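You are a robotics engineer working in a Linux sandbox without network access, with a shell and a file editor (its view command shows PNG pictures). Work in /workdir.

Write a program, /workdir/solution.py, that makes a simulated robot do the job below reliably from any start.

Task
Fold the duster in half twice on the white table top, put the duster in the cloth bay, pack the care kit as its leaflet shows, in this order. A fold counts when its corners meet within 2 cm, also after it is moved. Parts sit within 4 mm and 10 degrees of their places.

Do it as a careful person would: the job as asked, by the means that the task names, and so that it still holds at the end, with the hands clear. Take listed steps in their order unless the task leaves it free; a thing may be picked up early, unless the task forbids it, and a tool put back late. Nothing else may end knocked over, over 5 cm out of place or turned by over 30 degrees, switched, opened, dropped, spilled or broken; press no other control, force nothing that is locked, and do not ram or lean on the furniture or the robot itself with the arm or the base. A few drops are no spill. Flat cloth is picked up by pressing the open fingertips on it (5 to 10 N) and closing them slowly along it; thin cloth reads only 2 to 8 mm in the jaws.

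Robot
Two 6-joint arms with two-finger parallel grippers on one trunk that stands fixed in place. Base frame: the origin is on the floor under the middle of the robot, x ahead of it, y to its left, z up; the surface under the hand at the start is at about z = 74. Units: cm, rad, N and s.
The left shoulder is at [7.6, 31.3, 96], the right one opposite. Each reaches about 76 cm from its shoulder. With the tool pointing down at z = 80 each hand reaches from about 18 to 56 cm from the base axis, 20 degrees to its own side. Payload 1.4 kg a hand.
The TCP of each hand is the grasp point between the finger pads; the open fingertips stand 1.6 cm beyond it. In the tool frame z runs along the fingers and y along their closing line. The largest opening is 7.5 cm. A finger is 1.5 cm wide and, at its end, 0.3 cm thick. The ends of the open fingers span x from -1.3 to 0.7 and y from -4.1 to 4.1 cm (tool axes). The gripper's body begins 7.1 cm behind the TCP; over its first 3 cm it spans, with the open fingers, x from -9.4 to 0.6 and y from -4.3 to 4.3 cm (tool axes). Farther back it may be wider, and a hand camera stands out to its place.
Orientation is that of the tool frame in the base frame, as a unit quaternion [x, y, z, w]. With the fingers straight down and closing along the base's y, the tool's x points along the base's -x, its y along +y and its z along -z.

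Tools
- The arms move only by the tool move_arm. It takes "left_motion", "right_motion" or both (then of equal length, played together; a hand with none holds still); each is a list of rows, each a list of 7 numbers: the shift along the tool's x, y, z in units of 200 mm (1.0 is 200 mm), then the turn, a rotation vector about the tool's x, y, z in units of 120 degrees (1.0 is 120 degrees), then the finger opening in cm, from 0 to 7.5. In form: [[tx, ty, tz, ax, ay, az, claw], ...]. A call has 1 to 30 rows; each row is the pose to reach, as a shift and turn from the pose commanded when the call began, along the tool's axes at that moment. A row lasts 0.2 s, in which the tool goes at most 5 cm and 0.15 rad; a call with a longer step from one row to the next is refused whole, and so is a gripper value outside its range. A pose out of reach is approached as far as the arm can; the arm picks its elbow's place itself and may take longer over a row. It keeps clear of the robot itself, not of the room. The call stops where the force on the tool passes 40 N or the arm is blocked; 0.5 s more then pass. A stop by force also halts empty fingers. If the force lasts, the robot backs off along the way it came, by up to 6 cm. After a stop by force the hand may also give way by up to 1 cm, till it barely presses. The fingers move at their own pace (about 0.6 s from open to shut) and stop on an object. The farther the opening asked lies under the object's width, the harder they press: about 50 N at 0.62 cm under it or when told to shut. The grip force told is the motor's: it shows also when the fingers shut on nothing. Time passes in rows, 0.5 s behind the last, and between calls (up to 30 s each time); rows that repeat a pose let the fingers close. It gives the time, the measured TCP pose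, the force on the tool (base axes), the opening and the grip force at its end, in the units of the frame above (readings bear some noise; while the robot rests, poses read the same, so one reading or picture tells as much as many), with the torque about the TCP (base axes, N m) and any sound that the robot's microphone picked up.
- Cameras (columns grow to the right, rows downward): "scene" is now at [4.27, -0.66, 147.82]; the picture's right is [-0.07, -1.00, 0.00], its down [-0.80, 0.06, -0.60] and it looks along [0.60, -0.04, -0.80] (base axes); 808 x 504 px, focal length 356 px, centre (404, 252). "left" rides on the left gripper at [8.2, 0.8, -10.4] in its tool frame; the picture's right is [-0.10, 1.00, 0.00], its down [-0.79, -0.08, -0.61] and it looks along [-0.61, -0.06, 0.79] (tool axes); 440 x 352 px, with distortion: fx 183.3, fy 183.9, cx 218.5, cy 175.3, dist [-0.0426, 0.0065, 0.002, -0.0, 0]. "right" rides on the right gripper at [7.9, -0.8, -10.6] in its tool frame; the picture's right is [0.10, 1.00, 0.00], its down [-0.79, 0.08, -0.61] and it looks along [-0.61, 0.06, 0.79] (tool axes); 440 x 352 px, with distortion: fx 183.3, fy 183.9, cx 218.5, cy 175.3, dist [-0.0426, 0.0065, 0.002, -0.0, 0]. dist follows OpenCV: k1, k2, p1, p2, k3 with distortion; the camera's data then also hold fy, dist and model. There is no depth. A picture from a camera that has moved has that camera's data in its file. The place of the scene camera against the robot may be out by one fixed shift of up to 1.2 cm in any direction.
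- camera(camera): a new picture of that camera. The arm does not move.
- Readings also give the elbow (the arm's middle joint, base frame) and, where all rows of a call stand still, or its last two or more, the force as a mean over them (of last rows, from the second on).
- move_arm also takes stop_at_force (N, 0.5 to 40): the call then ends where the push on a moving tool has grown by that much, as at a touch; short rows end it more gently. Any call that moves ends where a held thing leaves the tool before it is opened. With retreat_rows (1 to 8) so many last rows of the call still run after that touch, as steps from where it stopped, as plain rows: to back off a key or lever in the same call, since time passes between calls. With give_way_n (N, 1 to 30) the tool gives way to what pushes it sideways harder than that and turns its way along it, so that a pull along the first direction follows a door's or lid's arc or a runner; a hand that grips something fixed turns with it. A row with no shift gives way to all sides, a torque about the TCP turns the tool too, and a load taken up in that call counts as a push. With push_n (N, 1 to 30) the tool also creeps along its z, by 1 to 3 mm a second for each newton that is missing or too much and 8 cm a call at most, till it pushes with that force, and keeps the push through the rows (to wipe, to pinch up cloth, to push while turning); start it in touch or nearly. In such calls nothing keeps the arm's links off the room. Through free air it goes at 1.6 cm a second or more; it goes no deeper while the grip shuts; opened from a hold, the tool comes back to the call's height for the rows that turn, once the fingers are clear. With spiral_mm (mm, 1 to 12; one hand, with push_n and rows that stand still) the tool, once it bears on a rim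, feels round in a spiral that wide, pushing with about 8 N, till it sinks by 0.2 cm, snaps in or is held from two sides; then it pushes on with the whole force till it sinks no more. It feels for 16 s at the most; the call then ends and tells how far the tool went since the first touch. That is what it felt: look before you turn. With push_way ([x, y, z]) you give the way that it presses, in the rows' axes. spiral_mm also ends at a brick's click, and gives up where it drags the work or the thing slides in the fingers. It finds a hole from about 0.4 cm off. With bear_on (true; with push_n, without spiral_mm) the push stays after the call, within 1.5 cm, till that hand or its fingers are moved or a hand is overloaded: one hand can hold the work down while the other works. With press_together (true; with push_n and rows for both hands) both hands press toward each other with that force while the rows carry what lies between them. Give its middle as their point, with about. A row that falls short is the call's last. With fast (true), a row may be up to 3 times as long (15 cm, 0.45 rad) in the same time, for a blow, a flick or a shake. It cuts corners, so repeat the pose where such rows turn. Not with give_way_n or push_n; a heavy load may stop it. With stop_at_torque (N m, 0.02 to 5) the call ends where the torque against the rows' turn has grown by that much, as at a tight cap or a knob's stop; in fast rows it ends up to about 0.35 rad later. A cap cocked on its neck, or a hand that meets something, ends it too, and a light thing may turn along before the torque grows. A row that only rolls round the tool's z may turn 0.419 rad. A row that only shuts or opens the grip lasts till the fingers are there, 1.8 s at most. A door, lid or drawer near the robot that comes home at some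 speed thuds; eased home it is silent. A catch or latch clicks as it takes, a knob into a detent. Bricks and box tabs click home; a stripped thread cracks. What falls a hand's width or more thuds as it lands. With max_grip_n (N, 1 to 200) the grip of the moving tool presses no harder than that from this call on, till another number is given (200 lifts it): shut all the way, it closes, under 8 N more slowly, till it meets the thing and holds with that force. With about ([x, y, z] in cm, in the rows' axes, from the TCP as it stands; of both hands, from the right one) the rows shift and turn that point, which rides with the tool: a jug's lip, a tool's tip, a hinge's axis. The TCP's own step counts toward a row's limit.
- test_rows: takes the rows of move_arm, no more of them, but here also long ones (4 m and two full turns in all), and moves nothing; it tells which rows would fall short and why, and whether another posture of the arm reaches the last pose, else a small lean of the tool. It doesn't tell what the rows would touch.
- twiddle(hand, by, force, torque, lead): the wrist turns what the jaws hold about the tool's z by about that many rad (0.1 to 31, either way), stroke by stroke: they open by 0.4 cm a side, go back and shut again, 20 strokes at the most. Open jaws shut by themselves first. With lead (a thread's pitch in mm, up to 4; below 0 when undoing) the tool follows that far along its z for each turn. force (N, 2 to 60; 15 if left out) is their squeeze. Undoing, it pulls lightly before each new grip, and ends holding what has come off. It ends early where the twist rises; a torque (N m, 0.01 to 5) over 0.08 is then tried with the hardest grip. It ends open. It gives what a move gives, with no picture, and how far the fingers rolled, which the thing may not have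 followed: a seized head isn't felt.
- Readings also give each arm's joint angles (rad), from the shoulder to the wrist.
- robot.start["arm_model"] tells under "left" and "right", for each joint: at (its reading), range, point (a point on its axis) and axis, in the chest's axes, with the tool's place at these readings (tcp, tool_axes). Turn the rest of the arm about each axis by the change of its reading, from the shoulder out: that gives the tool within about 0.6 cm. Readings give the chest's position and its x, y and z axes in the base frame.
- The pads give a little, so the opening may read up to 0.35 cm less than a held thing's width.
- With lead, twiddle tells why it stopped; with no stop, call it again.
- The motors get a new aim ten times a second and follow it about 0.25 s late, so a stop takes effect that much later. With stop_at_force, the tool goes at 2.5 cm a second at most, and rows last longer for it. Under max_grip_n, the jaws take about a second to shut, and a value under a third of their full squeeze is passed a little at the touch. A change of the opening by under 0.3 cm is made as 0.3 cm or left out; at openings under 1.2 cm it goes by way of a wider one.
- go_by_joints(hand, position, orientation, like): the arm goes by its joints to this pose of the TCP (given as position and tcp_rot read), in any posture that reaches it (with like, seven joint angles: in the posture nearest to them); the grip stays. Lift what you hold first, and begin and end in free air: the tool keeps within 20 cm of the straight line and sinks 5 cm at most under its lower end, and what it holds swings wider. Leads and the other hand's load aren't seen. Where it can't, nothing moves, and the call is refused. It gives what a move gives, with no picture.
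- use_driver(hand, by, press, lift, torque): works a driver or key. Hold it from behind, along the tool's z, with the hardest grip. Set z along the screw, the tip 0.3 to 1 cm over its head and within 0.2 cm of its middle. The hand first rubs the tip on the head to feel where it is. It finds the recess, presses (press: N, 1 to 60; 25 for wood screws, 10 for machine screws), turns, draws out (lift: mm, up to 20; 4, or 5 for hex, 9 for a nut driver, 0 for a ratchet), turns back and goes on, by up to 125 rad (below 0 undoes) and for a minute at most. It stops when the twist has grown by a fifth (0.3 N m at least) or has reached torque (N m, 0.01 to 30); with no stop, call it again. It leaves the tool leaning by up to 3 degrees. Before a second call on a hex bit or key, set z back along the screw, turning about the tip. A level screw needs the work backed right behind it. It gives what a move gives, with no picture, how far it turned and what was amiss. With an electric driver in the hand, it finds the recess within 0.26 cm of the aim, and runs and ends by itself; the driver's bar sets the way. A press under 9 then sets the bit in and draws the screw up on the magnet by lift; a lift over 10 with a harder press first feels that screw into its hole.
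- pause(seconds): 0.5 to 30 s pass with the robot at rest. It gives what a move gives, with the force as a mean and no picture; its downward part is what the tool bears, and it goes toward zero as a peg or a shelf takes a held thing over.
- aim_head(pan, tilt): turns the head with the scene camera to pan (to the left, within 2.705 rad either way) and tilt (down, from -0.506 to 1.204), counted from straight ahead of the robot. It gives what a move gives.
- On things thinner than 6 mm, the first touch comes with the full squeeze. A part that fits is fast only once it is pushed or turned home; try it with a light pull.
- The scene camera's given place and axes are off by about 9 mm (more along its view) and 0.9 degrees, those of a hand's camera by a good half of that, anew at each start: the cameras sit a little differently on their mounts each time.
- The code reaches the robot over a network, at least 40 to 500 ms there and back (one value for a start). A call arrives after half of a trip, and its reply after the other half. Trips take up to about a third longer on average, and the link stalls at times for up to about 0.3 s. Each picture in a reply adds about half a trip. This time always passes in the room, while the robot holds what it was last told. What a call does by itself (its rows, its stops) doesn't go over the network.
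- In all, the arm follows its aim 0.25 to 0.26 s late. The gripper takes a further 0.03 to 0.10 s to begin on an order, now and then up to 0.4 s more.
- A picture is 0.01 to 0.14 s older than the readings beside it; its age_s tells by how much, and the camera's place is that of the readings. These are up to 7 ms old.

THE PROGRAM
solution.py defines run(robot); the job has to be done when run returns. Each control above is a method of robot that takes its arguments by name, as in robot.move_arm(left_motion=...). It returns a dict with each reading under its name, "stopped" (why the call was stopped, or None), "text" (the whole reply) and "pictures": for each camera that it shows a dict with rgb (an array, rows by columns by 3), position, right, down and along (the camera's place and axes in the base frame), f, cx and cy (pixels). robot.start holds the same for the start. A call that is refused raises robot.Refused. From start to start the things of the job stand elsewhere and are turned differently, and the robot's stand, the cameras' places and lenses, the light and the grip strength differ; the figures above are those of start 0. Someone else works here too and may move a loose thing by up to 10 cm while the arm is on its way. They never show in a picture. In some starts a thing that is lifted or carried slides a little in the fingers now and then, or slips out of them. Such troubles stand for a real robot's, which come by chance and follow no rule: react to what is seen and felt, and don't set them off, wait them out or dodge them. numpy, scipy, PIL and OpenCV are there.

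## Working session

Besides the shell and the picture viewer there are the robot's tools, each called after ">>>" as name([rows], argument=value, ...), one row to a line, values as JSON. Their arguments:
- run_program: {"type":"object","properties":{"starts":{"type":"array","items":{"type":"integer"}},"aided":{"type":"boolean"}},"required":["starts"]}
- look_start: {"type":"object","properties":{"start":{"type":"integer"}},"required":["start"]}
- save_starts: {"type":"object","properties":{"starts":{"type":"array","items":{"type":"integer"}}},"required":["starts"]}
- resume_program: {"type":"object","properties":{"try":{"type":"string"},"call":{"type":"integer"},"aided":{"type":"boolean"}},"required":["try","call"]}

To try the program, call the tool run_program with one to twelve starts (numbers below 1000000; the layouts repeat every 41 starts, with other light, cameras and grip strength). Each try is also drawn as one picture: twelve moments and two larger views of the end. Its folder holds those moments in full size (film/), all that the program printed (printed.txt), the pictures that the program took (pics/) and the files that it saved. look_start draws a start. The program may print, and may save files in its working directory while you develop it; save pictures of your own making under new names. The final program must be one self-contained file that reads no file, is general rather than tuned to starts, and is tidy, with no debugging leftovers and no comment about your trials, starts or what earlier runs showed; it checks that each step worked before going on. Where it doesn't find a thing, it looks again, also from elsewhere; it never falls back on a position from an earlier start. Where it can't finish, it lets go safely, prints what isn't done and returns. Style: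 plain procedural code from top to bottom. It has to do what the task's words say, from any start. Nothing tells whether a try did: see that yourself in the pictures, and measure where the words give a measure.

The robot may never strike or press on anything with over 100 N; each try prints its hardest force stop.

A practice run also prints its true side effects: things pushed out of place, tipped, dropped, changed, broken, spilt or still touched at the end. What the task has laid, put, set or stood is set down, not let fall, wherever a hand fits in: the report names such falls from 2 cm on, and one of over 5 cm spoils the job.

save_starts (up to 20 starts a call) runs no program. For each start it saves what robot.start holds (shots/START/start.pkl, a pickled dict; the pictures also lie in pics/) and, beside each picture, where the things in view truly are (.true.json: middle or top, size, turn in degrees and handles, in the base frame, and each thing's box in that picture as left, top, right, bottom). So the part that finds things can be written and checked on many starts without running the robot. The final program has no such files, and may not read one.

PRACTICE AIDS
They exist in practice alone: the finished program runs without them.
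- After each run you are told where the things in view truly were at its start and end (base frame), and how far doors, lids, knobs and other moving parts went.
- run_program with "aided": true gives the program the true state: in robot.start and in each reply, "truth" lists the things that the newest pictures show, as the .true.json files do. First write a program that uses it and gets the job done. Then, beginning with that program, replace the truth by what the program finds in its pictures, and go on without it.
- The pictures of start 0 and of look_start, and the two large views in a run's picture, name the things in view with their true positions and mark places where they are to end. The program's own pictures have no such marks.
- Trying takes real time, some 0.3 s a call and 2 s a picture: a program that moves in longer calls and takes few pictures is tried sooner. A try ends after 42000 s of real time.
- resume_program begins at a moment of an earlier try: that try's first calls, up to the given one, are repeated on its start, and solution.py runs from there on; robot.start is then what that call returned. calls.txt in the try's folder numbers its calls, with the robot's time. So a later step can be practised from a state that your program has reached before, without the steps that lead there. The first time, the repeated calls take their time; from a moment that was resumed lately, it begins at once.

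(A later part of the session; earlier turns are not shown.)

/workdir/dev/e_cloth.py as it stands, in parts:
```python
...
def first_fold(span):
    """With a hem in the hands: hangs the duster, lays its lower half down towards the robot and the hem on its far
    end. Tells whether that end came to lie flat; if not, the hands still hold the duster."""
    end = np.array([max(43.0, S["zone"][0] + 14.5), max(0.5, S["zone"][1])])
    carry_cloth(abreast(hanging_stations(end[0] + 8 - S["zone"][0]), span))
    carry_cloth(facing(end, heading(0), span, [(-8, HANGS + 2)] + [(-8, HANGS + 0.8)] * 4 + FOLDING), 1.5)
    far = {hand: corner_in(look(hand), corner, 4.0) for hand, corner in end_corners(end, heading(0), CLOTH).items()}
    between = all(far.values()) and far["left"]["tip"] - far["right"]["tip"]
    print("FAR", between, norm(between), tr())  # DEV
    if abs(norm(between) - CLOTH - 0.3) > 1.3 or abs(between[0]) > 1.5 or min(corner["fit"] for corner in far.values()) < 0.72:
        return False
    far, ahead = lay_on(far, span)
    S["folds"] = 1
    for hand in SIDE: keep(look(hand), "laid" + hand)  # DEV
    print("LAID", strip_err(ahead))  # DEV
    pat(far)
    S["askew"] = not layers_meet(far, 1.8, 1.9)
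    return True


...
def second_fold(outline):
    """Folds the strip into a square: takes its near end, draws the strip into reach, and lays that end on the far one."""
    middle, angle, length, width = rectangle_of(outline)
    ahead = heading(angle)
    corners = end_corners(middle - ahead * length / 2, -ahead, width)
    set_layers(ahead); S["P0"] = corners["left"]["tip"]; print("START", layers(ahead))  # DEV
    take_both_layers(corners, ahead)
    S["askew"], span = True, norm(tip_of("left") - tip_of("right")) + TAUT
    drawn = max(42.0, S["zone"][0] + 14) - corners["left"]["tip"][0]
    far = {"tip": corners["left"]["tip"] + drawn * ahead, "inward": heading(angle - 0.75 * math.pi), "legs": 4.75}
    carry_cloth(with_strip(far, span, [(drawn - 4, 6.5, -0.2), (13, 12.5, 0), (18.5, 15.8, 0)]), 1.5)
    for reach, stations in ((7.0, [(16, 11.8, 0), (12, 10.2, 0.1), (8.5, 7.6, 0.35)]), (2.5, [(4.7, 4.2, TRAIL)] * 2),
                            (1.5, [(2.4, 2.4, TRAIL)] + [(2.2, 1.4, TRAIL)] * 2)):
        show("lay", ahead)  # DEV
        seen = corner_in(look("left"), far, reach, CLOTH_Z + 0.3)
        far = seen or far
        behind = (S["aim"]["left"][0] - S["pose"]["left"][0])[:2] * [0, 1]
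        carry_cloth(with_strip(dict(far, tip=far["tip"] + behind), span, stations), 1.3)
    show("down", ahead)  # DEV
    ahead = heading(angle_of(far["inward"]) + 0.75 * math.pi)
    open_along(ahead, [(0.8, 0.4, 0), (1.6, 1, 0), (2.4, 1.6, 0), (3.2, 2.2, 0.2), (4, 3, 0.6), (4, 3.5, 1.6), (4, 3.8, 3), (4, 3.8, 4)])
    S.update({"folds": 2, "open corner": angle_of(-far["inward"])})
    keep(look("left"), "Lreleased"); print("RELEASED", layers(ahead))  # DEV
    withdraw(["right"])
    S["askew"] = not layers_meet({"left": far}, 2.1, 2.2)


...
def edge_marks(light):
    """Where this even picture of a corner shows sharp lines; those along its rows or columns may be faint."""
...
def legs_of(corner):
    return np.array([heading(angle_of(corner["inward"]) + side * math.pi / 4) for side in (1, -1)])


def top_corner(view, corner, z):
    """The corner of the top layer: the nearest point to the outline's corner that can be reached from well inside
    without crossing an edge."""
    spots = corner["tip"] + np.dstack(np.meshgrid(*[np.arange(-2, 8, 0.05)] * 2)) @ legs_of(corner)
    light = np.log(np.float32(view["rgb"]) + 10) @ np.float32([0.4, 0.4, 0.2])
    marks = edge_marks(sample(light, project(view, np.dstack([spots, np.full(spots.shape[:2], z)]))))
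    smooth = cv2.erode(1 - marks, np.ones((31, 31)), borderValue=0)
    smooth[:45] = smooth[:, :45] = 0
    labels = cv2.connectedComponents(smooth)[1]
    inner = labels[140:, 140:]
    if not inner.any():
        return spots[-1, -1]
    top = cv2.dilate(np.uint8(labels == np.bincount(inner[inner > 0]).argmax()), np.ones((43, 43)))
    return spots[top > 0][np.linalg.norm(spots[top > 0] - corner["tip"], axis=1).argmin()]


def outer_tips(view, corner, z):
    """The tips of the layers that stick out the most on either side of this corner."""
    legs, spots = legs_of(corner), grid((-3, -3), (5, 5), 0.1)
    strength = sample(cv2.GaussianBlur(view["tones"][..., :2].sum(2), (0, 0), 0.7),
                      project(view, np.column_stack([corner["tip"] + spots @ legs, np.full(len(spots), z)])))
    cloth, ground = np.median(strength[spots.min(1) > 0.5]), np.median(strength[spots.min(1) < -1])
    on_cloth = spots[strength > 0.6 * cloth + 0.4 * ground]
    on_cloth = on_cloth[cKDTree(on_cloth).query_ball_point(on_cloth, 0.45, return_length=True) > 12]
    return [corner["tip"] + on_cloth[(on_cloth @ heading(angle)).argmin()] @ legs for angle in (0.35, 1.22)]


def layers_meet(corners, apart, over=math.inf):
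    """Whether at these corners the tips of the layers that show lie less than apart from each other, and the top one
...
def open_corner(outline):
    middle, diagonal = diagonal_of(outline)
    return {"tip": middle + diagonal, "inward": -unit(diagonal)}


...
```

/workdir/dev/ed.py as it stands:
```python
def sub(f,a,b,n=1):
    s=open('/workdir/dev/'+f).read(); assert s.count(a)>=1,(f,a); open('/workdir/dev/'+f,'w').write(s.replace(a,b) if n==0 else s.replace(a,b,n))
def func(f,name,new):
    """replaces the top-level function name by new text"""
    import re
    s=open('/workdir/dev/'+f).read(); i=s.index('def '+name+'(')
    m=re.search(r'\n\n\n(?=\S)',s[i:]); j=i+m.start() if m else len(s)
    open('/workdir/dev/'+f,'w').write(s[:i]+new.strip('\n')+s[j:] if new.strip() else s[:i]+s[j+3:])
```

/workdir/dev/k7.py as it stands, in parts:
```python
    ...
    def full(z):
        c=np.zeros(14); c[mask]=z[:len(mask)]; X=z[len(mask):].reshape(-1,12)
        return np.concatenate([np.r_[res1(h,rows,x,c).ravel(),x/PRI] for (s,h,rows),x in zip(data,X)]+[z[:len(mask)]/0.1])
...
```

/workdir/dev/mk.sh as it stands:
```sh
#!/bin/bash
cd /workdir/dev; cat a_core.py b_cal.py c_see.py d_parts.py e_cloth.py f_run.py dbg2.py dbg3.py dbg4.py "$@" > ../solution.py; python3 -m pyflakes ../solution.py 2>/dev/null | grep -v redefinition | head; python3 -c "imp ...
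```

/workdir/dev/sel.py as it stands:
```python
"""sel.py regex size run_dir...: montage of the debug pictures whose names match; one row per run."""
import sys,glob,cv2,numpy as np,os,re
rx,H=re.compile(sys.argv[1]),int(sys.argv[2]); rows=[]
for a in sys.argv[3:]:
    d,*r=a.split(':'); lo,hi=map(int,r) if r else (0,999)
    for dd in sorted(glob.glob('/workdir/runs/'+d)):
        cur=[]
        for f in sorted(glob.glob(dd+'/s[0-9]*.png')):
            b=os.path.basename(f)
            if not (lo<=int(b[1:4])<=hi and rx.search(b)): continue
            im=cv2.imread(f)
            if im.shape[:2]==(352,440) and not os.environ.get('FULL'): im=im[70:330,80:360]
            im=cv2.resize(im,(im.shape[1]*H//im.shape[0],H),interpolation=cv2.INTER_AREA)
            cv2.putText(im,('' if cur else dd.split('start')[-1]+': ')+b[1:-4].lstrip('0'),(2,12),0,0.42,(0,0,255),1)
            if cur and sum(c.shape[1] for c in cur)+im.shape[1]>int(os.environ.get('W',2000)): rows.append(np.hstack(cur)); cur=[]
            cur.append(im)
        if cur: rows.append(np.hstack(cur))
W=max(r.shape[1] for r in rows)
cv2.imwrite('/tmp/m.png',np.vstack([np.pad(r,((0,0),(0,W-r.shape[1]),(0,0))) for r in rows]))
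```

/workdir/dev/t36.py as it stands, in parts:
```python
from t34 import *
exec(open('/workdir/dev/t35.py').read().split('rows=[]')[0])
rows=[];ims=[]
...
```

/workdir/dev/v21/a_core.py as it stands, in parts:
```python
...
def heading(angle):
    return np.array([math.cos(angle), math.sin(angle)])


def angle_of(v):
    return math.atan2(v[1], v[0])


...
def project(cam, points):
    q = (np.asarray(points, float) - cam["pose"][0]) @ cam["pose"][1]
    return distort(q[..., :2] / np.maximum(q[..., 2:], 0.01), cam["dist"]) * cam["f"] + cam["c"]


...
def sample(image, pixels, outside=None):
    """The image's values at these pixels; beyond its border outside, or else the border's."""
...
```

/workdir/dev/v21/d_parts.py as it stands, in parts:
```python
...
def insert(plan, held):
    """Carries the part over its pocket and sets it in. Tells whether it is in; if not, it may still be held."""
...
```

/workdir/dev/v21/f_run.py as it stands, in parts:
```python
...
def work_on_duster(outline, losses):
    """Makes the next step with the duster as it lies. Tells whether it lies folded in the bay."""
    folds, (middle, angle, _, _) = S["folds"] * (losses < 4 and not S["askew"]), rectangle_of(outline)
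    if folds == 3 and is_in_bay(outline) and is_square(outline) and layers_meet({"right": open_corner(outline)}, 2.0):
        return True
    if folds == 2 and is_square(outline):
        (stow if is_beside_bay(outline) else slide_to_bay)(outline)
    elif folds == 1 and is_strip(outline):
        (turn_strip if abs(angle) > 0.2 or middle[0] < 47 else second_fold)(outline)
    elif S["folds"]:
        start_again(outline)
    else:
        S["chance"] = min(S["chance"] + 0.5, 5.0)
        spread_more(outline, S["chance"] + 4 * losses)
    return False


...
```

View /tmp/m.png

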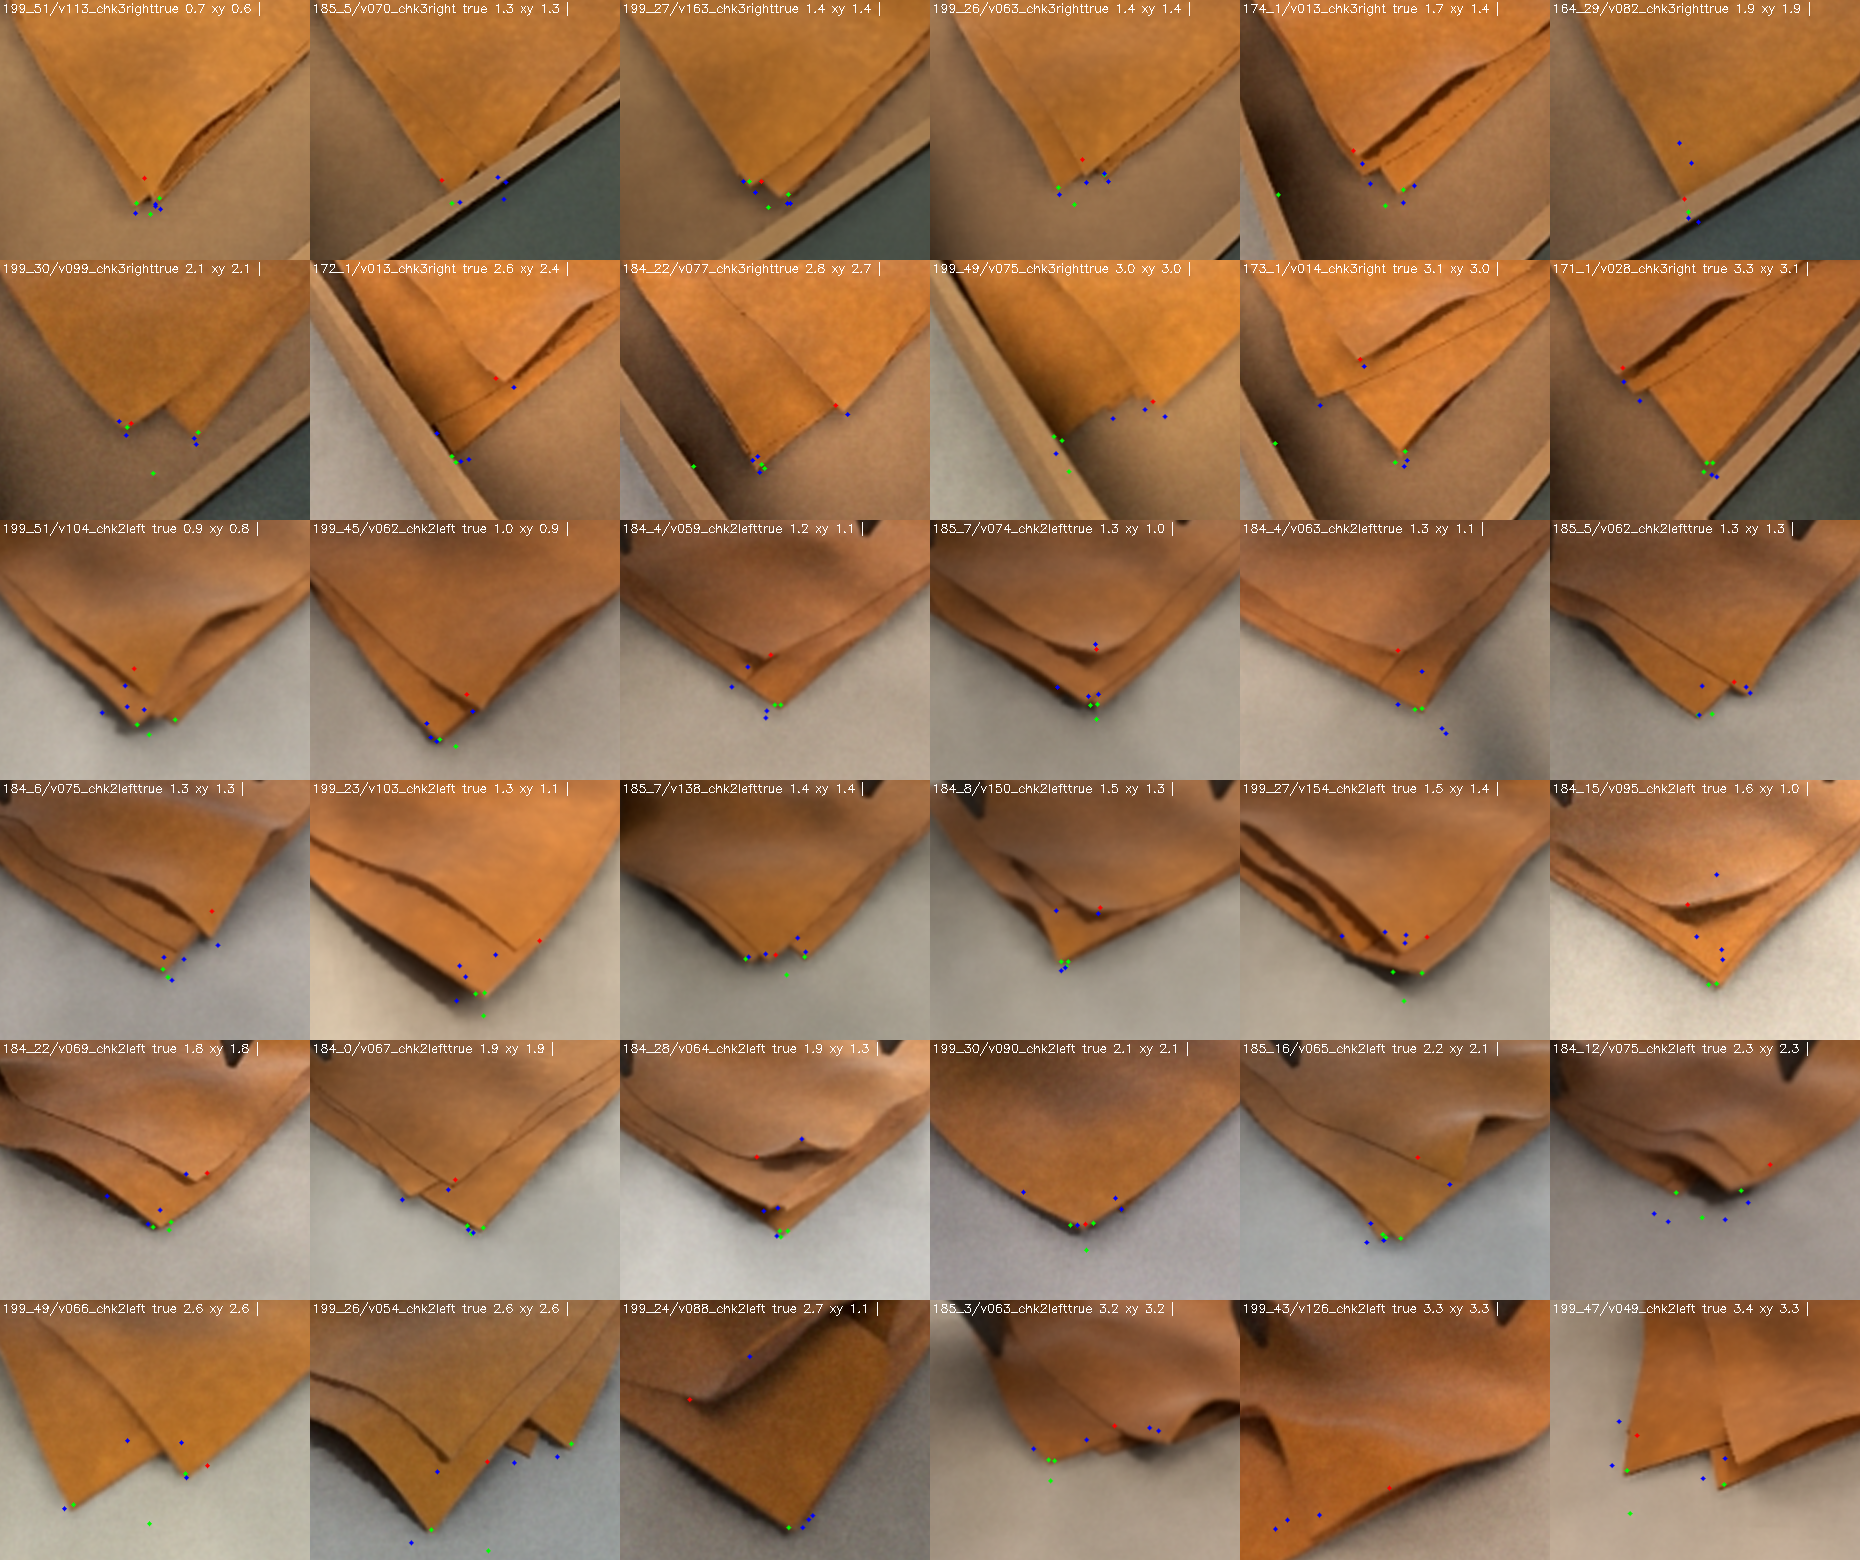

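```bash
cd /workdir/dev; cat > /tmp/e.py <<'EOF'
import sys; sys.path.insert(0,'/workdir/dev')
from ed import *
func('e_cloth.py','outer_tips','''def outer_tips(view, corner, z):
    """The tips of the layers that stick out the most on either side of this corner."""
    spots, strength = corner_patch(view, cv2.GaussianBlur(view["tones"][..., :2].sum(2), (0, 0), 0.7), corner, z)
    cloth = np.uint8(strength >= 0.6 * np.median(strength[50:140, 50:140]) + 0.4 * np.median(strength[:25]))
    labels = cv2.connectedComponents(cv2.morphologyEx(cloth, cv2.MORPH_OPEN, np.ones((11, 11))))[1]
    spots = spots[labels == np.bincount(labels[50:140, 50:140].ravel()).argmax()]
    return [spots[(spots @ heading(angle_of(corner["inward"]) + turn)).argmin()] for turn in (-0.44, 0.44)]
''')
func('e_cloth.py','legs_of','''def corner_patch(view, image, corner, z):
    """An even grid round a corner, with its rows and columns along the legs, and what the image shows there."""
    legs = np.array([heading(angle_of(corner["inward"]) + side * math.pi / 4) for side in (1, -1)])
    spots = corner["tip"] + np.dstack(np.meshgrid(*[np.arange(-2, 8, 0.05)] * 2)) @ legs
    return spots, sample(image, project(view, np.dstack([spots, np.full(spots.shape[:2], z)])))
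''')
sub('e_cloth.py','''    spots = corner["tip"] + np.dstack(np.meshgrid(*[np.arange(-2, 8, 0.05)] * 2)) @ legs_of(corner)
    light = np.log(np.float32(view["rgb"]) + 10) @ np.float32([0.4, 0.4, 0.2])
    marks = edge_marks(sample(light, project(view, np.dstack([spots, np.full(spots.shape[:2], z)]))))
    smooth = cv2.erode(1 - marks,''','''    spots, light = corner_patch(view, np.log(np.float32(view["rgb"]) + 10) @ np.float32([0.4, 0.4, 0.2]), corner, z)
    smooth = cv2.erode(1 - edge_marks(light),''')
sub('e_cloth.py','layers_meet(far, 1.8, 1.9)','layers_meet(far, 1.9, 1.9)')
sub('e_cloth.py','layers_meet({"left": far}, 2.1, 2.2)','layers_meet({"left": far}, 2.45, 2.8)')
sub('f_run.py','open_corner(outline)}, 2.0)','open_corner(outline)}, 1.75)')
EOF
python3 /tmp/e.py; ./mk.sh l2.py; python3 t36.py '*/v*chk3*.pkl'; python3 t36.py '18[45]*/v*chk2left.pkl' '199*/v*chk2left.pkl' | awk '{printf "%s/%s ",$3,$12}'; echo; python3 t36.py '18[45]*/v*chk1*.pkl' '199*/v*chk1*.pkl' | awk '{printf "%s,%s/%s,%s ",$3,$5,$12,$10}'; python3 s2.py '199*'
```

```text
199_51/v113_chk3right    true 0.7 xy 0.6 | T-O 0.8 T-far 0.7 dia 0.8 fit 0.82
185_5/v070_chk3right     true 1.3 xy 1.3 | T-O 0.7 T-far 0.9 dia 0.7 fit 0.79
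199_27/v163_chk3right    true 1.4 xy 1.4 | T-O 0.7 T-far 0.6 dia 1.0 fit 0.81
199_26/v063_chk3right    true 1.4 xy 1.4 | T-O 1.2 T-far 1.0 dia 1.2 fit 0.81
174_1/v013_chk3right     true 1.7 xy 1.4 | T-O 1.7 T-far 1.8 dia 1.8 fit 0.81
164_29/v082_chk3right    true 1.9 xy 1.9 | T-O 0.3 T-far 0.9 dia 0.4 fit 0.80
199_30/v099_chk3right    true 2.1 xy 2.1 | T-O 1.3 T-far 1.1 dia 1.9 fit 0.76
172_1/v013_chk3right     true 2.6 xy 2.4 | T-O 2.6 T-far 2.4 dia 2.6 fit 0.81
184_22/v077_chk3right    true 2.8 xy 2.7 | T-O 2.5 T-far 2.3 dia 2.6 fit 0.81
199_49/v075_chk3right    true 3.0 xy 3.0 | T-O 2.8 T-far 1.1 dia 3.0 fit 0.68
173_1/v014_chk3right     true 3.1 xy 3.0 | T-O 3.2 T-far 3.3 dia 3.2 fit 0.72
171_1/v028_chk3right     true 3.3 xy 3.1 | T-O 3.5 T-far 2.3 dia 3.5 fit 0.67
0.9/1.6 1.0/1.0 1.2/1.9 1.3/2.0 1.3/2.0 1.3/1.2 1.3/2.2 1.3/1.7 1.4/1.2 1.5/2.2 1.5/1.3 1.6/2.3 1.8/2.1 1.9/1.7 1.9/2.6 2.1/0.6 2.2/2.5 2.3/2.9 2.6/2.5 2.6/2.4 2.7/3.7 3.2/2.5 3.3/2.8 3.4/2.5 4.1/3.0 4.9/3.2 5.5/4.5 5.5/3.6 13.2/2.4 17.5/4.2 
0.2,0.0/0.5,0.2 0.2,0.2/1.1,1.5 0.2,0.2/0.9,1.3 0.2,0.2/1.0,1.1 0.3,0.2/1.4,1.0 0.3,0.3/1.9,0.3 0.3,0.3/0.8,0.9 0.3,0.1/0.8,1.7 0.4,0.4/0.8,2.3 0.4,0.4/0.5,0.6 0.4,0.4/1.1,0.3 0.4,0.4/0.7,0.6 0.5,0.4/0.5,0.9 0.5,0.4/0.4,0.1 0.5,0.5/0.3,0.3 0.5,0.4/0.6,1.3 0.5,0.5/0.9,0.3 0.6,0.4/0.5,0.8 0.6,0.4/0.6,1.2 0.6,0.6/1.6,0.9 0.7,0.6/1.3,0.7 0.7,0.6/0.8,1.1 0.7,0.7/0.4,1.2 0.7,0.6/0.7,1.1 0.7,0.7/0.5,1.0 0.7,0.7/0.9,0.6 0.7,0.7/0.6,0.1 0.7,0.7/0.7,1.2 0.8,0.8/0.2,0.4 0.8,0.8/1.2,1.4 0.8,0.7/0.8,1.2 0.8,0.8/1.1,0.5 0.9,0.6/1.2,0.6 0.9,0.8/0.3,0.9 0.9,0.7/1.0,0.8 0.9,0.5/0.7,0.2 0.9,0.9/1.5,0.7 0.9,0.6/1.0,1.1 0.9,0.9/1.4,1.6 0.9,0.9/0.4,1.6 0.9,0.2/0.4,1.1 0.9,0.8/1.6,0.5 1.0,0.3/1.2,1.3 1.0,0.9/1.7,1.5 1.0,1.0/1.6,0.9 1.0,0.5/2.8,0.0 1.1,0.7/1.1,0.7 1.1,0.6/0.9,0.4 1.1,0.4/0.8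,1.1 1.1,0.2/2.4,2.3 1.2,1.2/1.3,0.8 1.2,0.4/1.4,0.7 1.2,0.8/0.7,0.7 1.2,1.1/0.9,1.3 1.2,0.1/1.1,0.4 1.3,1.3/0.8,0.7 1.3,0.3/1.4,0.5 1.4,1.3/0.4,1.3 1.4,0.9/2.7,1.0 1.4,0.7/1.2,0.6 1.4,0.9/0.6,0.9 1.4,0.2/1.2,0.8 1.4,0.6/1.2,0.4 1.4,0.6/1.6,0.4 1.5,1.4/0.5,0.7 1.5,1.5/1.4,1.0 1.5,0.2/1.4,0.1 1.5,0.8/1.7,1.2 1.6,0.9/1.7,0.2 1.7,1.3/1.6,0.4 1.7,0.6/1.4,0.3 1.7,1.7/1.6,1.8 1.7,1.4/2.4,0.5 1.8,1.8/0.9,0.7 1.8,0.9/2.5,0.5 1.9,1.3/3.5,0.8 1.9,1.7/1.3,0.7 1.9,1.9/2.0,2.3 1.9,0.9/1.1,0.4 2.1,2.1/1.8,1.0 2.4,2.4/2.2,2.4 2.8,1.7/3.1,2.7 3.0,2.8/4.3,3.3 3.3,3.1/2.5,2.3 3.4,3.4/2.0,0.0 3.6,3.5/2.1,1.8 4.0,3.9/2.4,0.8 5.5,5.5/2.4,2.4 21: 16=22 T 19=43 U 22=71 E 30=96 E f FOLDED@611 (1.6 -0.5 0.9) (-3.1 -1.3 0.0) False 50=50 rej(1.9 3.4 28.9) unf 57=74 E f FOLDED@799 (-0.2 -1.4 1.0) (-1.9 -1.4 0.0) False 77=49 rej(1.7 2.4 29.3) unf 85=46 U 88=52 N 90=50 T 93=50 U arm! lost:take_up 98=48 N 100=32 U 103=66 N 105=46 force!
23: 8=21 T 11=37 N 13=48 U 16=56 N 18=67 U 21=47 Et 29=76 E 37=79 E f 47=86 E 55=77 U arm! lost:take_up 57=77 T 60=43 U 64=65 U 67=72 E f FOLDED@971 (1.4 0.0 0.4) (0.8 0.4 0.2) True 87=51 88=50 TURNED(1.0 1.4) REL 1.3 105=26 PACKET(1.3) 106=26 PACKET(1.4) 110=25 BAY(2.1)@1135 rej(0.1 1.1 2.1) 111=25 T 114=49 N 116=48
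24: 13=20 T 16=32 T 19=35 U 22=37 N 24=35 U ?! 28=36 N 30=37 U 33=69 E 41=98 E f 51=98 E f FOLDED@815 (0.2 0.0 0.9) (-0.3 0.0 1.3) True 71=50 72=50 TURNED(0.8 1.5) REL 2.5 90=24 PACKET(2.7) rej(0.1 0.2 2.7) 91=24 T 94=32 T 97=30 T 100=46 N 102=70 E 109=80 N 111=66 body!
26: 10=25 T 13=28 T 16=46 N 18=98 E f FOLDED@459 (0.1 -0.2 1.5) (-1.1 -0.3 0.4) True 38=52 39=50 TURNED(1.3 1.5) REL 2.6 56=26 PACKET(2.6) 57=26 PACKET(2.4) 61=25 BAY(1.4)@641
27: 8=21 T 11=20 T 14=25 T 17=24 T 20=35 N 22=75 E 30=95 E f 39=98 E f FOLDED@651 (0.8 1.0 0.5) (0.9 0.2 1.6) True 59=52 60=51 TURNED(1.4 1.9) REL 5.5 77=26 PACKET(5.5) rej(0.9 2.1 5.5) 78=26 T 81=49 U 84=87 E f 94=88 E 102=88 E 110=87 E 118=87 E f FOLDED@1172 (-0.5 -0.4 1.3) (0.1 -0.8 0.5) True 138=51 139=51 TURNED(0.8 1.3) REL 1.5 156=26 PACKET(1.5) 157=26 PACKET(1.4) 161=26 BAY(1.4)@1335
29: 8=21 T 11=45 U 14=66 E 22=99 E f FOLDED@395 (0.4 -1.1 0.0) (1.6 2.7 1.1) False 42=50 rej(1.2 3.3 29.1) unf 49=43 N 51=53 U 54=74 N 56=80 E f FOLDED@699 (-0.3 -0.4 0.0) (-0.2 -0.4 0.4) True 76=51 77=45 TURNED(0.4 0.8) rej(0.4 0.8 29.2) 78=45 T 81=33 N 83=45 T 86=42 U arm! 91=43 N arm! lost:lay_out 93=34 N 95=46 U 99=45 U 104=47
30: 16=22 T 19=61 E 26=82 E f FOLDED@461 (-0.5 0.1 0.9) (0.3 0.5 1.3) False 46=52 rej(1.0 1.4 29.0) unf 53=85 E f FOLDED@605 (-0.4 -0.9 0.1) (-0.3 -0.1 0.0) True 73=50 74=51 TURNED(0.1 0.9) REL 2.1 92=25 PACKET(2.1) 93=26 PACKET(2.0) 97=26 BAY(2.1)@800
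43: 9=22 T 12=23 T 15=32 T 18=41 N 20=33 T 23=34 N 25=44 T 28=44 N 30=54 U 33=67 U 36=77 E 44=88 E f FOLDED@907 (-2.2 -1.8 0.9) (5.5 0.5 0.3) False 64=46 rej(3.0 5.5 29.8) unf 74=70 E 82=88 E 89=93 E f FOLDED@1210 (0.0 0.4 0.4) (-0.3 0.9 1.3) True 109=51 110=51 TURNED(0.7 1.7) REL 3.3 128=28 force!
45: 15=21 T 18=52 Et 26=80 E f FOLDED@423 (0.1 0.1 1.2) (0.5 -0.2 0.7) True 46=51 47=52 TURNED(0.9 1.3) REL 1.0 64=27 PACKET(1.0) rej(0.2 0.4 1.0) 65=27 T 68=36 N 70=52 U 75=72 U 78=53 Et 86=84 E 93=100 E f FOLDED@1023 (-0.7 -1.5 2.2) (0.0 0.0 0.2) False 113=51 rej(0.2 2.8 29.1) unf 119=92 E f 129=89 E 136=97 E f 147=86 E f 157=86
47: 8=21 T 11=55 N 13=76 E f FOLDED@378 (0.3 0.7 0.4) (0.9 0.3 1.7) True 33=51 34=51 TURNED(0.9 1.4) REL 3.4 51=27 PACKET(3.4) rej(0.7 1.3 3.4) 52=27 T 55=28 T 58=28 N 60=25 T 63=51 N 65=39 T 68=37 U 71=71 E 78=90 E 86=98 E 94=98 E 103=98 E 111=86 E f 121=99
49: 16=25 T 19=47 U 22=59 E 30=95 E f FOLDED@463 (0.0 0.2 0.2) (0.3 0.5 0.9) True 50=49 51=50 TURNED(0.4 1.0) REL 2.6 68=27 PACKET(2.6) 69=28 PACKET(2.3) 73=27 BAY(3.0)@635 rej(0.6 0.9 3.0) 77=27 T 80=51 U arm! 83=57 U 86=73 E 94=86 E f FOLDED@931 (-0.1 -0.2 1.1) (-0.1 -0.2 0.0) False 114=51 rej(0.2 1.1 28.9) unf 121=92 E f 131=99 E 139=91 E 147=86 E f 156=94 E 164=87 E f FOLDED@1385 (1.5 -3.2 0.6) (-3.7 -1.3 0.6) False 184=48
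51: 12=21 T 15=32 U 18=51 N body! 20=44 T 23=49 N 25=73 T 28=39 N 30=27 T 33=22 T 36=40 N 38=33 T 41=50 U 44=67 E 52=80 E 59=97 E f 68=96 E f FOLDED@1387 (0.2 -0.4 0.0) (-0.2 -0.1 1.4) True 88=52 89=51 TURNED(0.4 1.4) REL 0.9 106=27 PACKET(0.9) 107=27 PACKET(0.8) 111=25 BAY(0.7)@1565
```

```bash
cd /workdir/runs; grep -h INBAY 18[45]*/log.txt 199*/log.txt; for s in 47 27 45 49 23 24 43; do echo == $s; grep "loop\|   edge\|BLUNT\|FAR\|EDGE" 199_start$s/log.txt | sed -E 's/\(\[\[.*\]\], ([0-9.]+), [0-9.]+\).*/\1/' | awk '/loop/{printf "\n%s %s %s", $1,$3,$5; next} /EDGE/{printf " E"; next} /BLUNT/{printf " B%s",$3; next} {$1=""; printf "%s",$0}' | grep " E"; done
```

```text
 724.5 INBAY False [-6.34 -6.93] [12.06  9.34]
 715.4 INBAY True [-6.26 -7.02] [9.42 8.73]
 725.5 INBAY True [-4.92  3.24] [10.29  8.63]
 708.0 INBAY True [-8.69 -6.14] [7.69 9.49]
 609.1 INBAY True [-8.46 -8.11] [7.53 9.14]
 656.6 INBAY True [ -8.85 -10.4 ] [6.91 5.97]
 789.6 INBAY True [-7.07 -5.88] [9.53 9.  ]
1314.2 INBAY True [ -8.91 -10.67] [7.89 7.02]
1135.3 INBAY False [-6.76 -9.1 ] [13.61  8.31]
 641.2 INBAY True [-7.13 -9.8 ] [9.19 6.27]
1335.0 INBAY True [ -8.47 -10.35] [9.28 6.49]
 800.5 INBAY True [-8.64 -9.46] [8.96 7.22]
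 635.3 INBAY True [-6.45 -8.02] [8.97 8.77]
1565.0 INBAY True [ -7.33 -10.62] [10.28  5.95]
== 47
309.2 13 0.76 E edge 28.96 span 25.94 True 0.2 0.2 FAR [ 0.3 28.6] 28.601573383294845 0.54
953.7 71 0.71 E edge 26.85 span 23.52 False 0.2 0.16
1019.0 78 0.9 E Bleft edge 28.46 span 25.78 False 0.2 0.2
1080.8 86 0.98 E Bright edge 28.14 span 23.07 False 0.2 0.2
1143.7 94 0.98 E edge 28.05 span 26.12 False 0.16 0.2
1221.3 103 0.98 E Bright edge 29.09 span 26.60 False 0.24 0.76
1288.4 111 0.86 E edge 28.87 span 26.43 True 0.16 0.2 Bright FAR [ 3.7 29.4] 29.631908477180474 0.54
== 27
465.9 22 0.75 E edge 25.26 span 22.93 False 0.2 0.19
522.5 30 0.95 E edge 29.13 span 26.35 True 0.18 0.18 FAR [-2. 29.1] 29.168647551780662 0.53
592.2 39 0.98 E edge 28.94 span 26.95 True 0.19 0.19 FAR [-0.4 29.2] 29.20273959751037 0.55
871.5 84 0.87 E edge 28.25 span 25.93 True 0.2 0.2 FAR False 0.0 0.49
941.3 94 0.88 E Bright edge 29.34 span 22.69 False 0.18 0.22
997.5 102 0.88 E Bleft edge 29.45 span 23.95 False 0.2 0.2
1053.8 110 0.87 E Bright edge 29.65 span 23.38 False 0.2 0.22
1110.7 118 0.87 E edge 29.13 span 26.75 True 0.19 0.2 FAR [ 0.2 29.5] 29.5006779583114 0.51
== 45
287.9 18 0.52 E edge 28.47 span 24.87 False 0.19 0.18
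362.4 26 0.8 E edge 29.22 span 26.77 True 0.21 0.19 FAR [ 0.4 29.6] 29.602702579325424 0.55
840.5 78 0.53 E edge 26.40 span 22.06 False 0.21 0.21
903.4 86 0.84 E Bright edge 28.41 span 23.38 False 0.19 0.21
960.8 93 1.0 E edge 29.27 span 26.07 True 0.18 0.21 FAR [ 1.1 30.2] 30.220026472523156 0.5
1089.4 119 0.92 E edge 29.52 span 26.62 True 0.19 0.14 FAR False 0.0 0.51
1162.4 129 0.89 E Bleft edge 29.35 span 26.19 False 0.21 0.24 Bleft
1225.4 136 0.97 E edge 29.80 span 27.26 True 0.21 0.18 FAR [ 3.2 28.9] 29.076622912573598 0.48
1315.5 147 0.86 E edge 28.98 span 26.08 True 0.21 0.19 FAR False 0.0 0.49
== 49
338.0 22 0.59 E edge 26.86 span 24.01 False 0.18 0.16
398.6 30 0.95 E edge 28.79 span 26.15 True 0.2 0.2 FAR [ 0. 29.1] 29.1 0.55
804.2 86 0.73 E Bleft edge 28.15 span 25.03 False 0.16 0.18
866.6 94 0.86 E edge 28.82 span 26.34 True 0.2 0.2 FAR [-0.3 29.4] 29.40153057240388 0.52
1000.1 121 0.92 E edge 28.88 span 26.51 True 0.16 0.18 FAR [-0.6 28.9] 28.906227702694107 0.56 Bright
1067.9 131 0.99 E Bleft edge 29.44 span 25.97 False 0.21 0.2
1127.7 139 0.91 E Bright edge 28.91 span 26.47 False 0.16 0.16
1187.4 147 0.86 E edge 28.23 span 25.38 True 0.21 0.21 Bright FAR [ 0. 29.] 29.0 0.51 Bleft Bleft
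1260.5 156 0.94 E Bright edge 29.34 span 24.33 False 0.16 0.18
1320.2 164 0.87 E edge 29.07 span 26.00 True 0.2 0.18 FAR [ 1.8 29.1] 29.155616954542396 0.48
== 23
434.1 21 0.47 E edge 28.98 span 24.73 False 0.21 0.21
499.5 29 0.76 E edge 26.22 span 24.35 False 0.23 0.21
556.4 37 0.79 E edge 28.73 span 26.26 True 0.23 0.19 FAR [-3.7 29.4] 29.631908477180474 0.49
626.5 47 0.86 E edge 29.48 span 23.34 False 0.21 0.19
906.0 67 0.72 E edge 28.67 span 25.48 True 0.19 0.17 FAR [ 0.2 28.1] 28.100711734758608 0.51
== 24
627.3 33 0.69 E edge 27.48 span 25.41 False 0.21 0.18
681.1 41 0.98 E edge 29.40 span 26.46 True 0.21 0.21 FAR [ 2.1 29.1] 29.175674799394102 0.53
751.8 51 0.98 E edge 28.99 span 26.20 True 0.21 0.18 FAR [ 0. 28.6] 28.6 0.55
1262.8 102 0.7 E edge 27.52 span 25.26 False 0.18 0.18
== 43
786.1 36 0.77 E edge 28.18 span 25.84 False 0.2 0.17
844.4 44 0.88 E edge 28.81 span 25.65 True 0.2 0.2 FAR [-2.8 29.8] 29.931254567759098 0.48
1032.0 74 0.7 E edge 28.92 span 22.62 False 0.24 0.2
1088.4 82 0.88 E edge 29.07 span 23.22 False 0.24 0.2
1147.0 89 0.93 E edge 29.09 span 26.89 True 0.2 0.2 FAR [-0.8 28.8] 28.81110896859057 0.51
```

```bash
cd /workdir/dev; W=1900 python3 sel.py 'Tloop' 200 199_start47:60:125 199_start27:80:120 199_start45:85:160 199_start49:93:170 199_start29:55:110
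```

```text
(no output)
```

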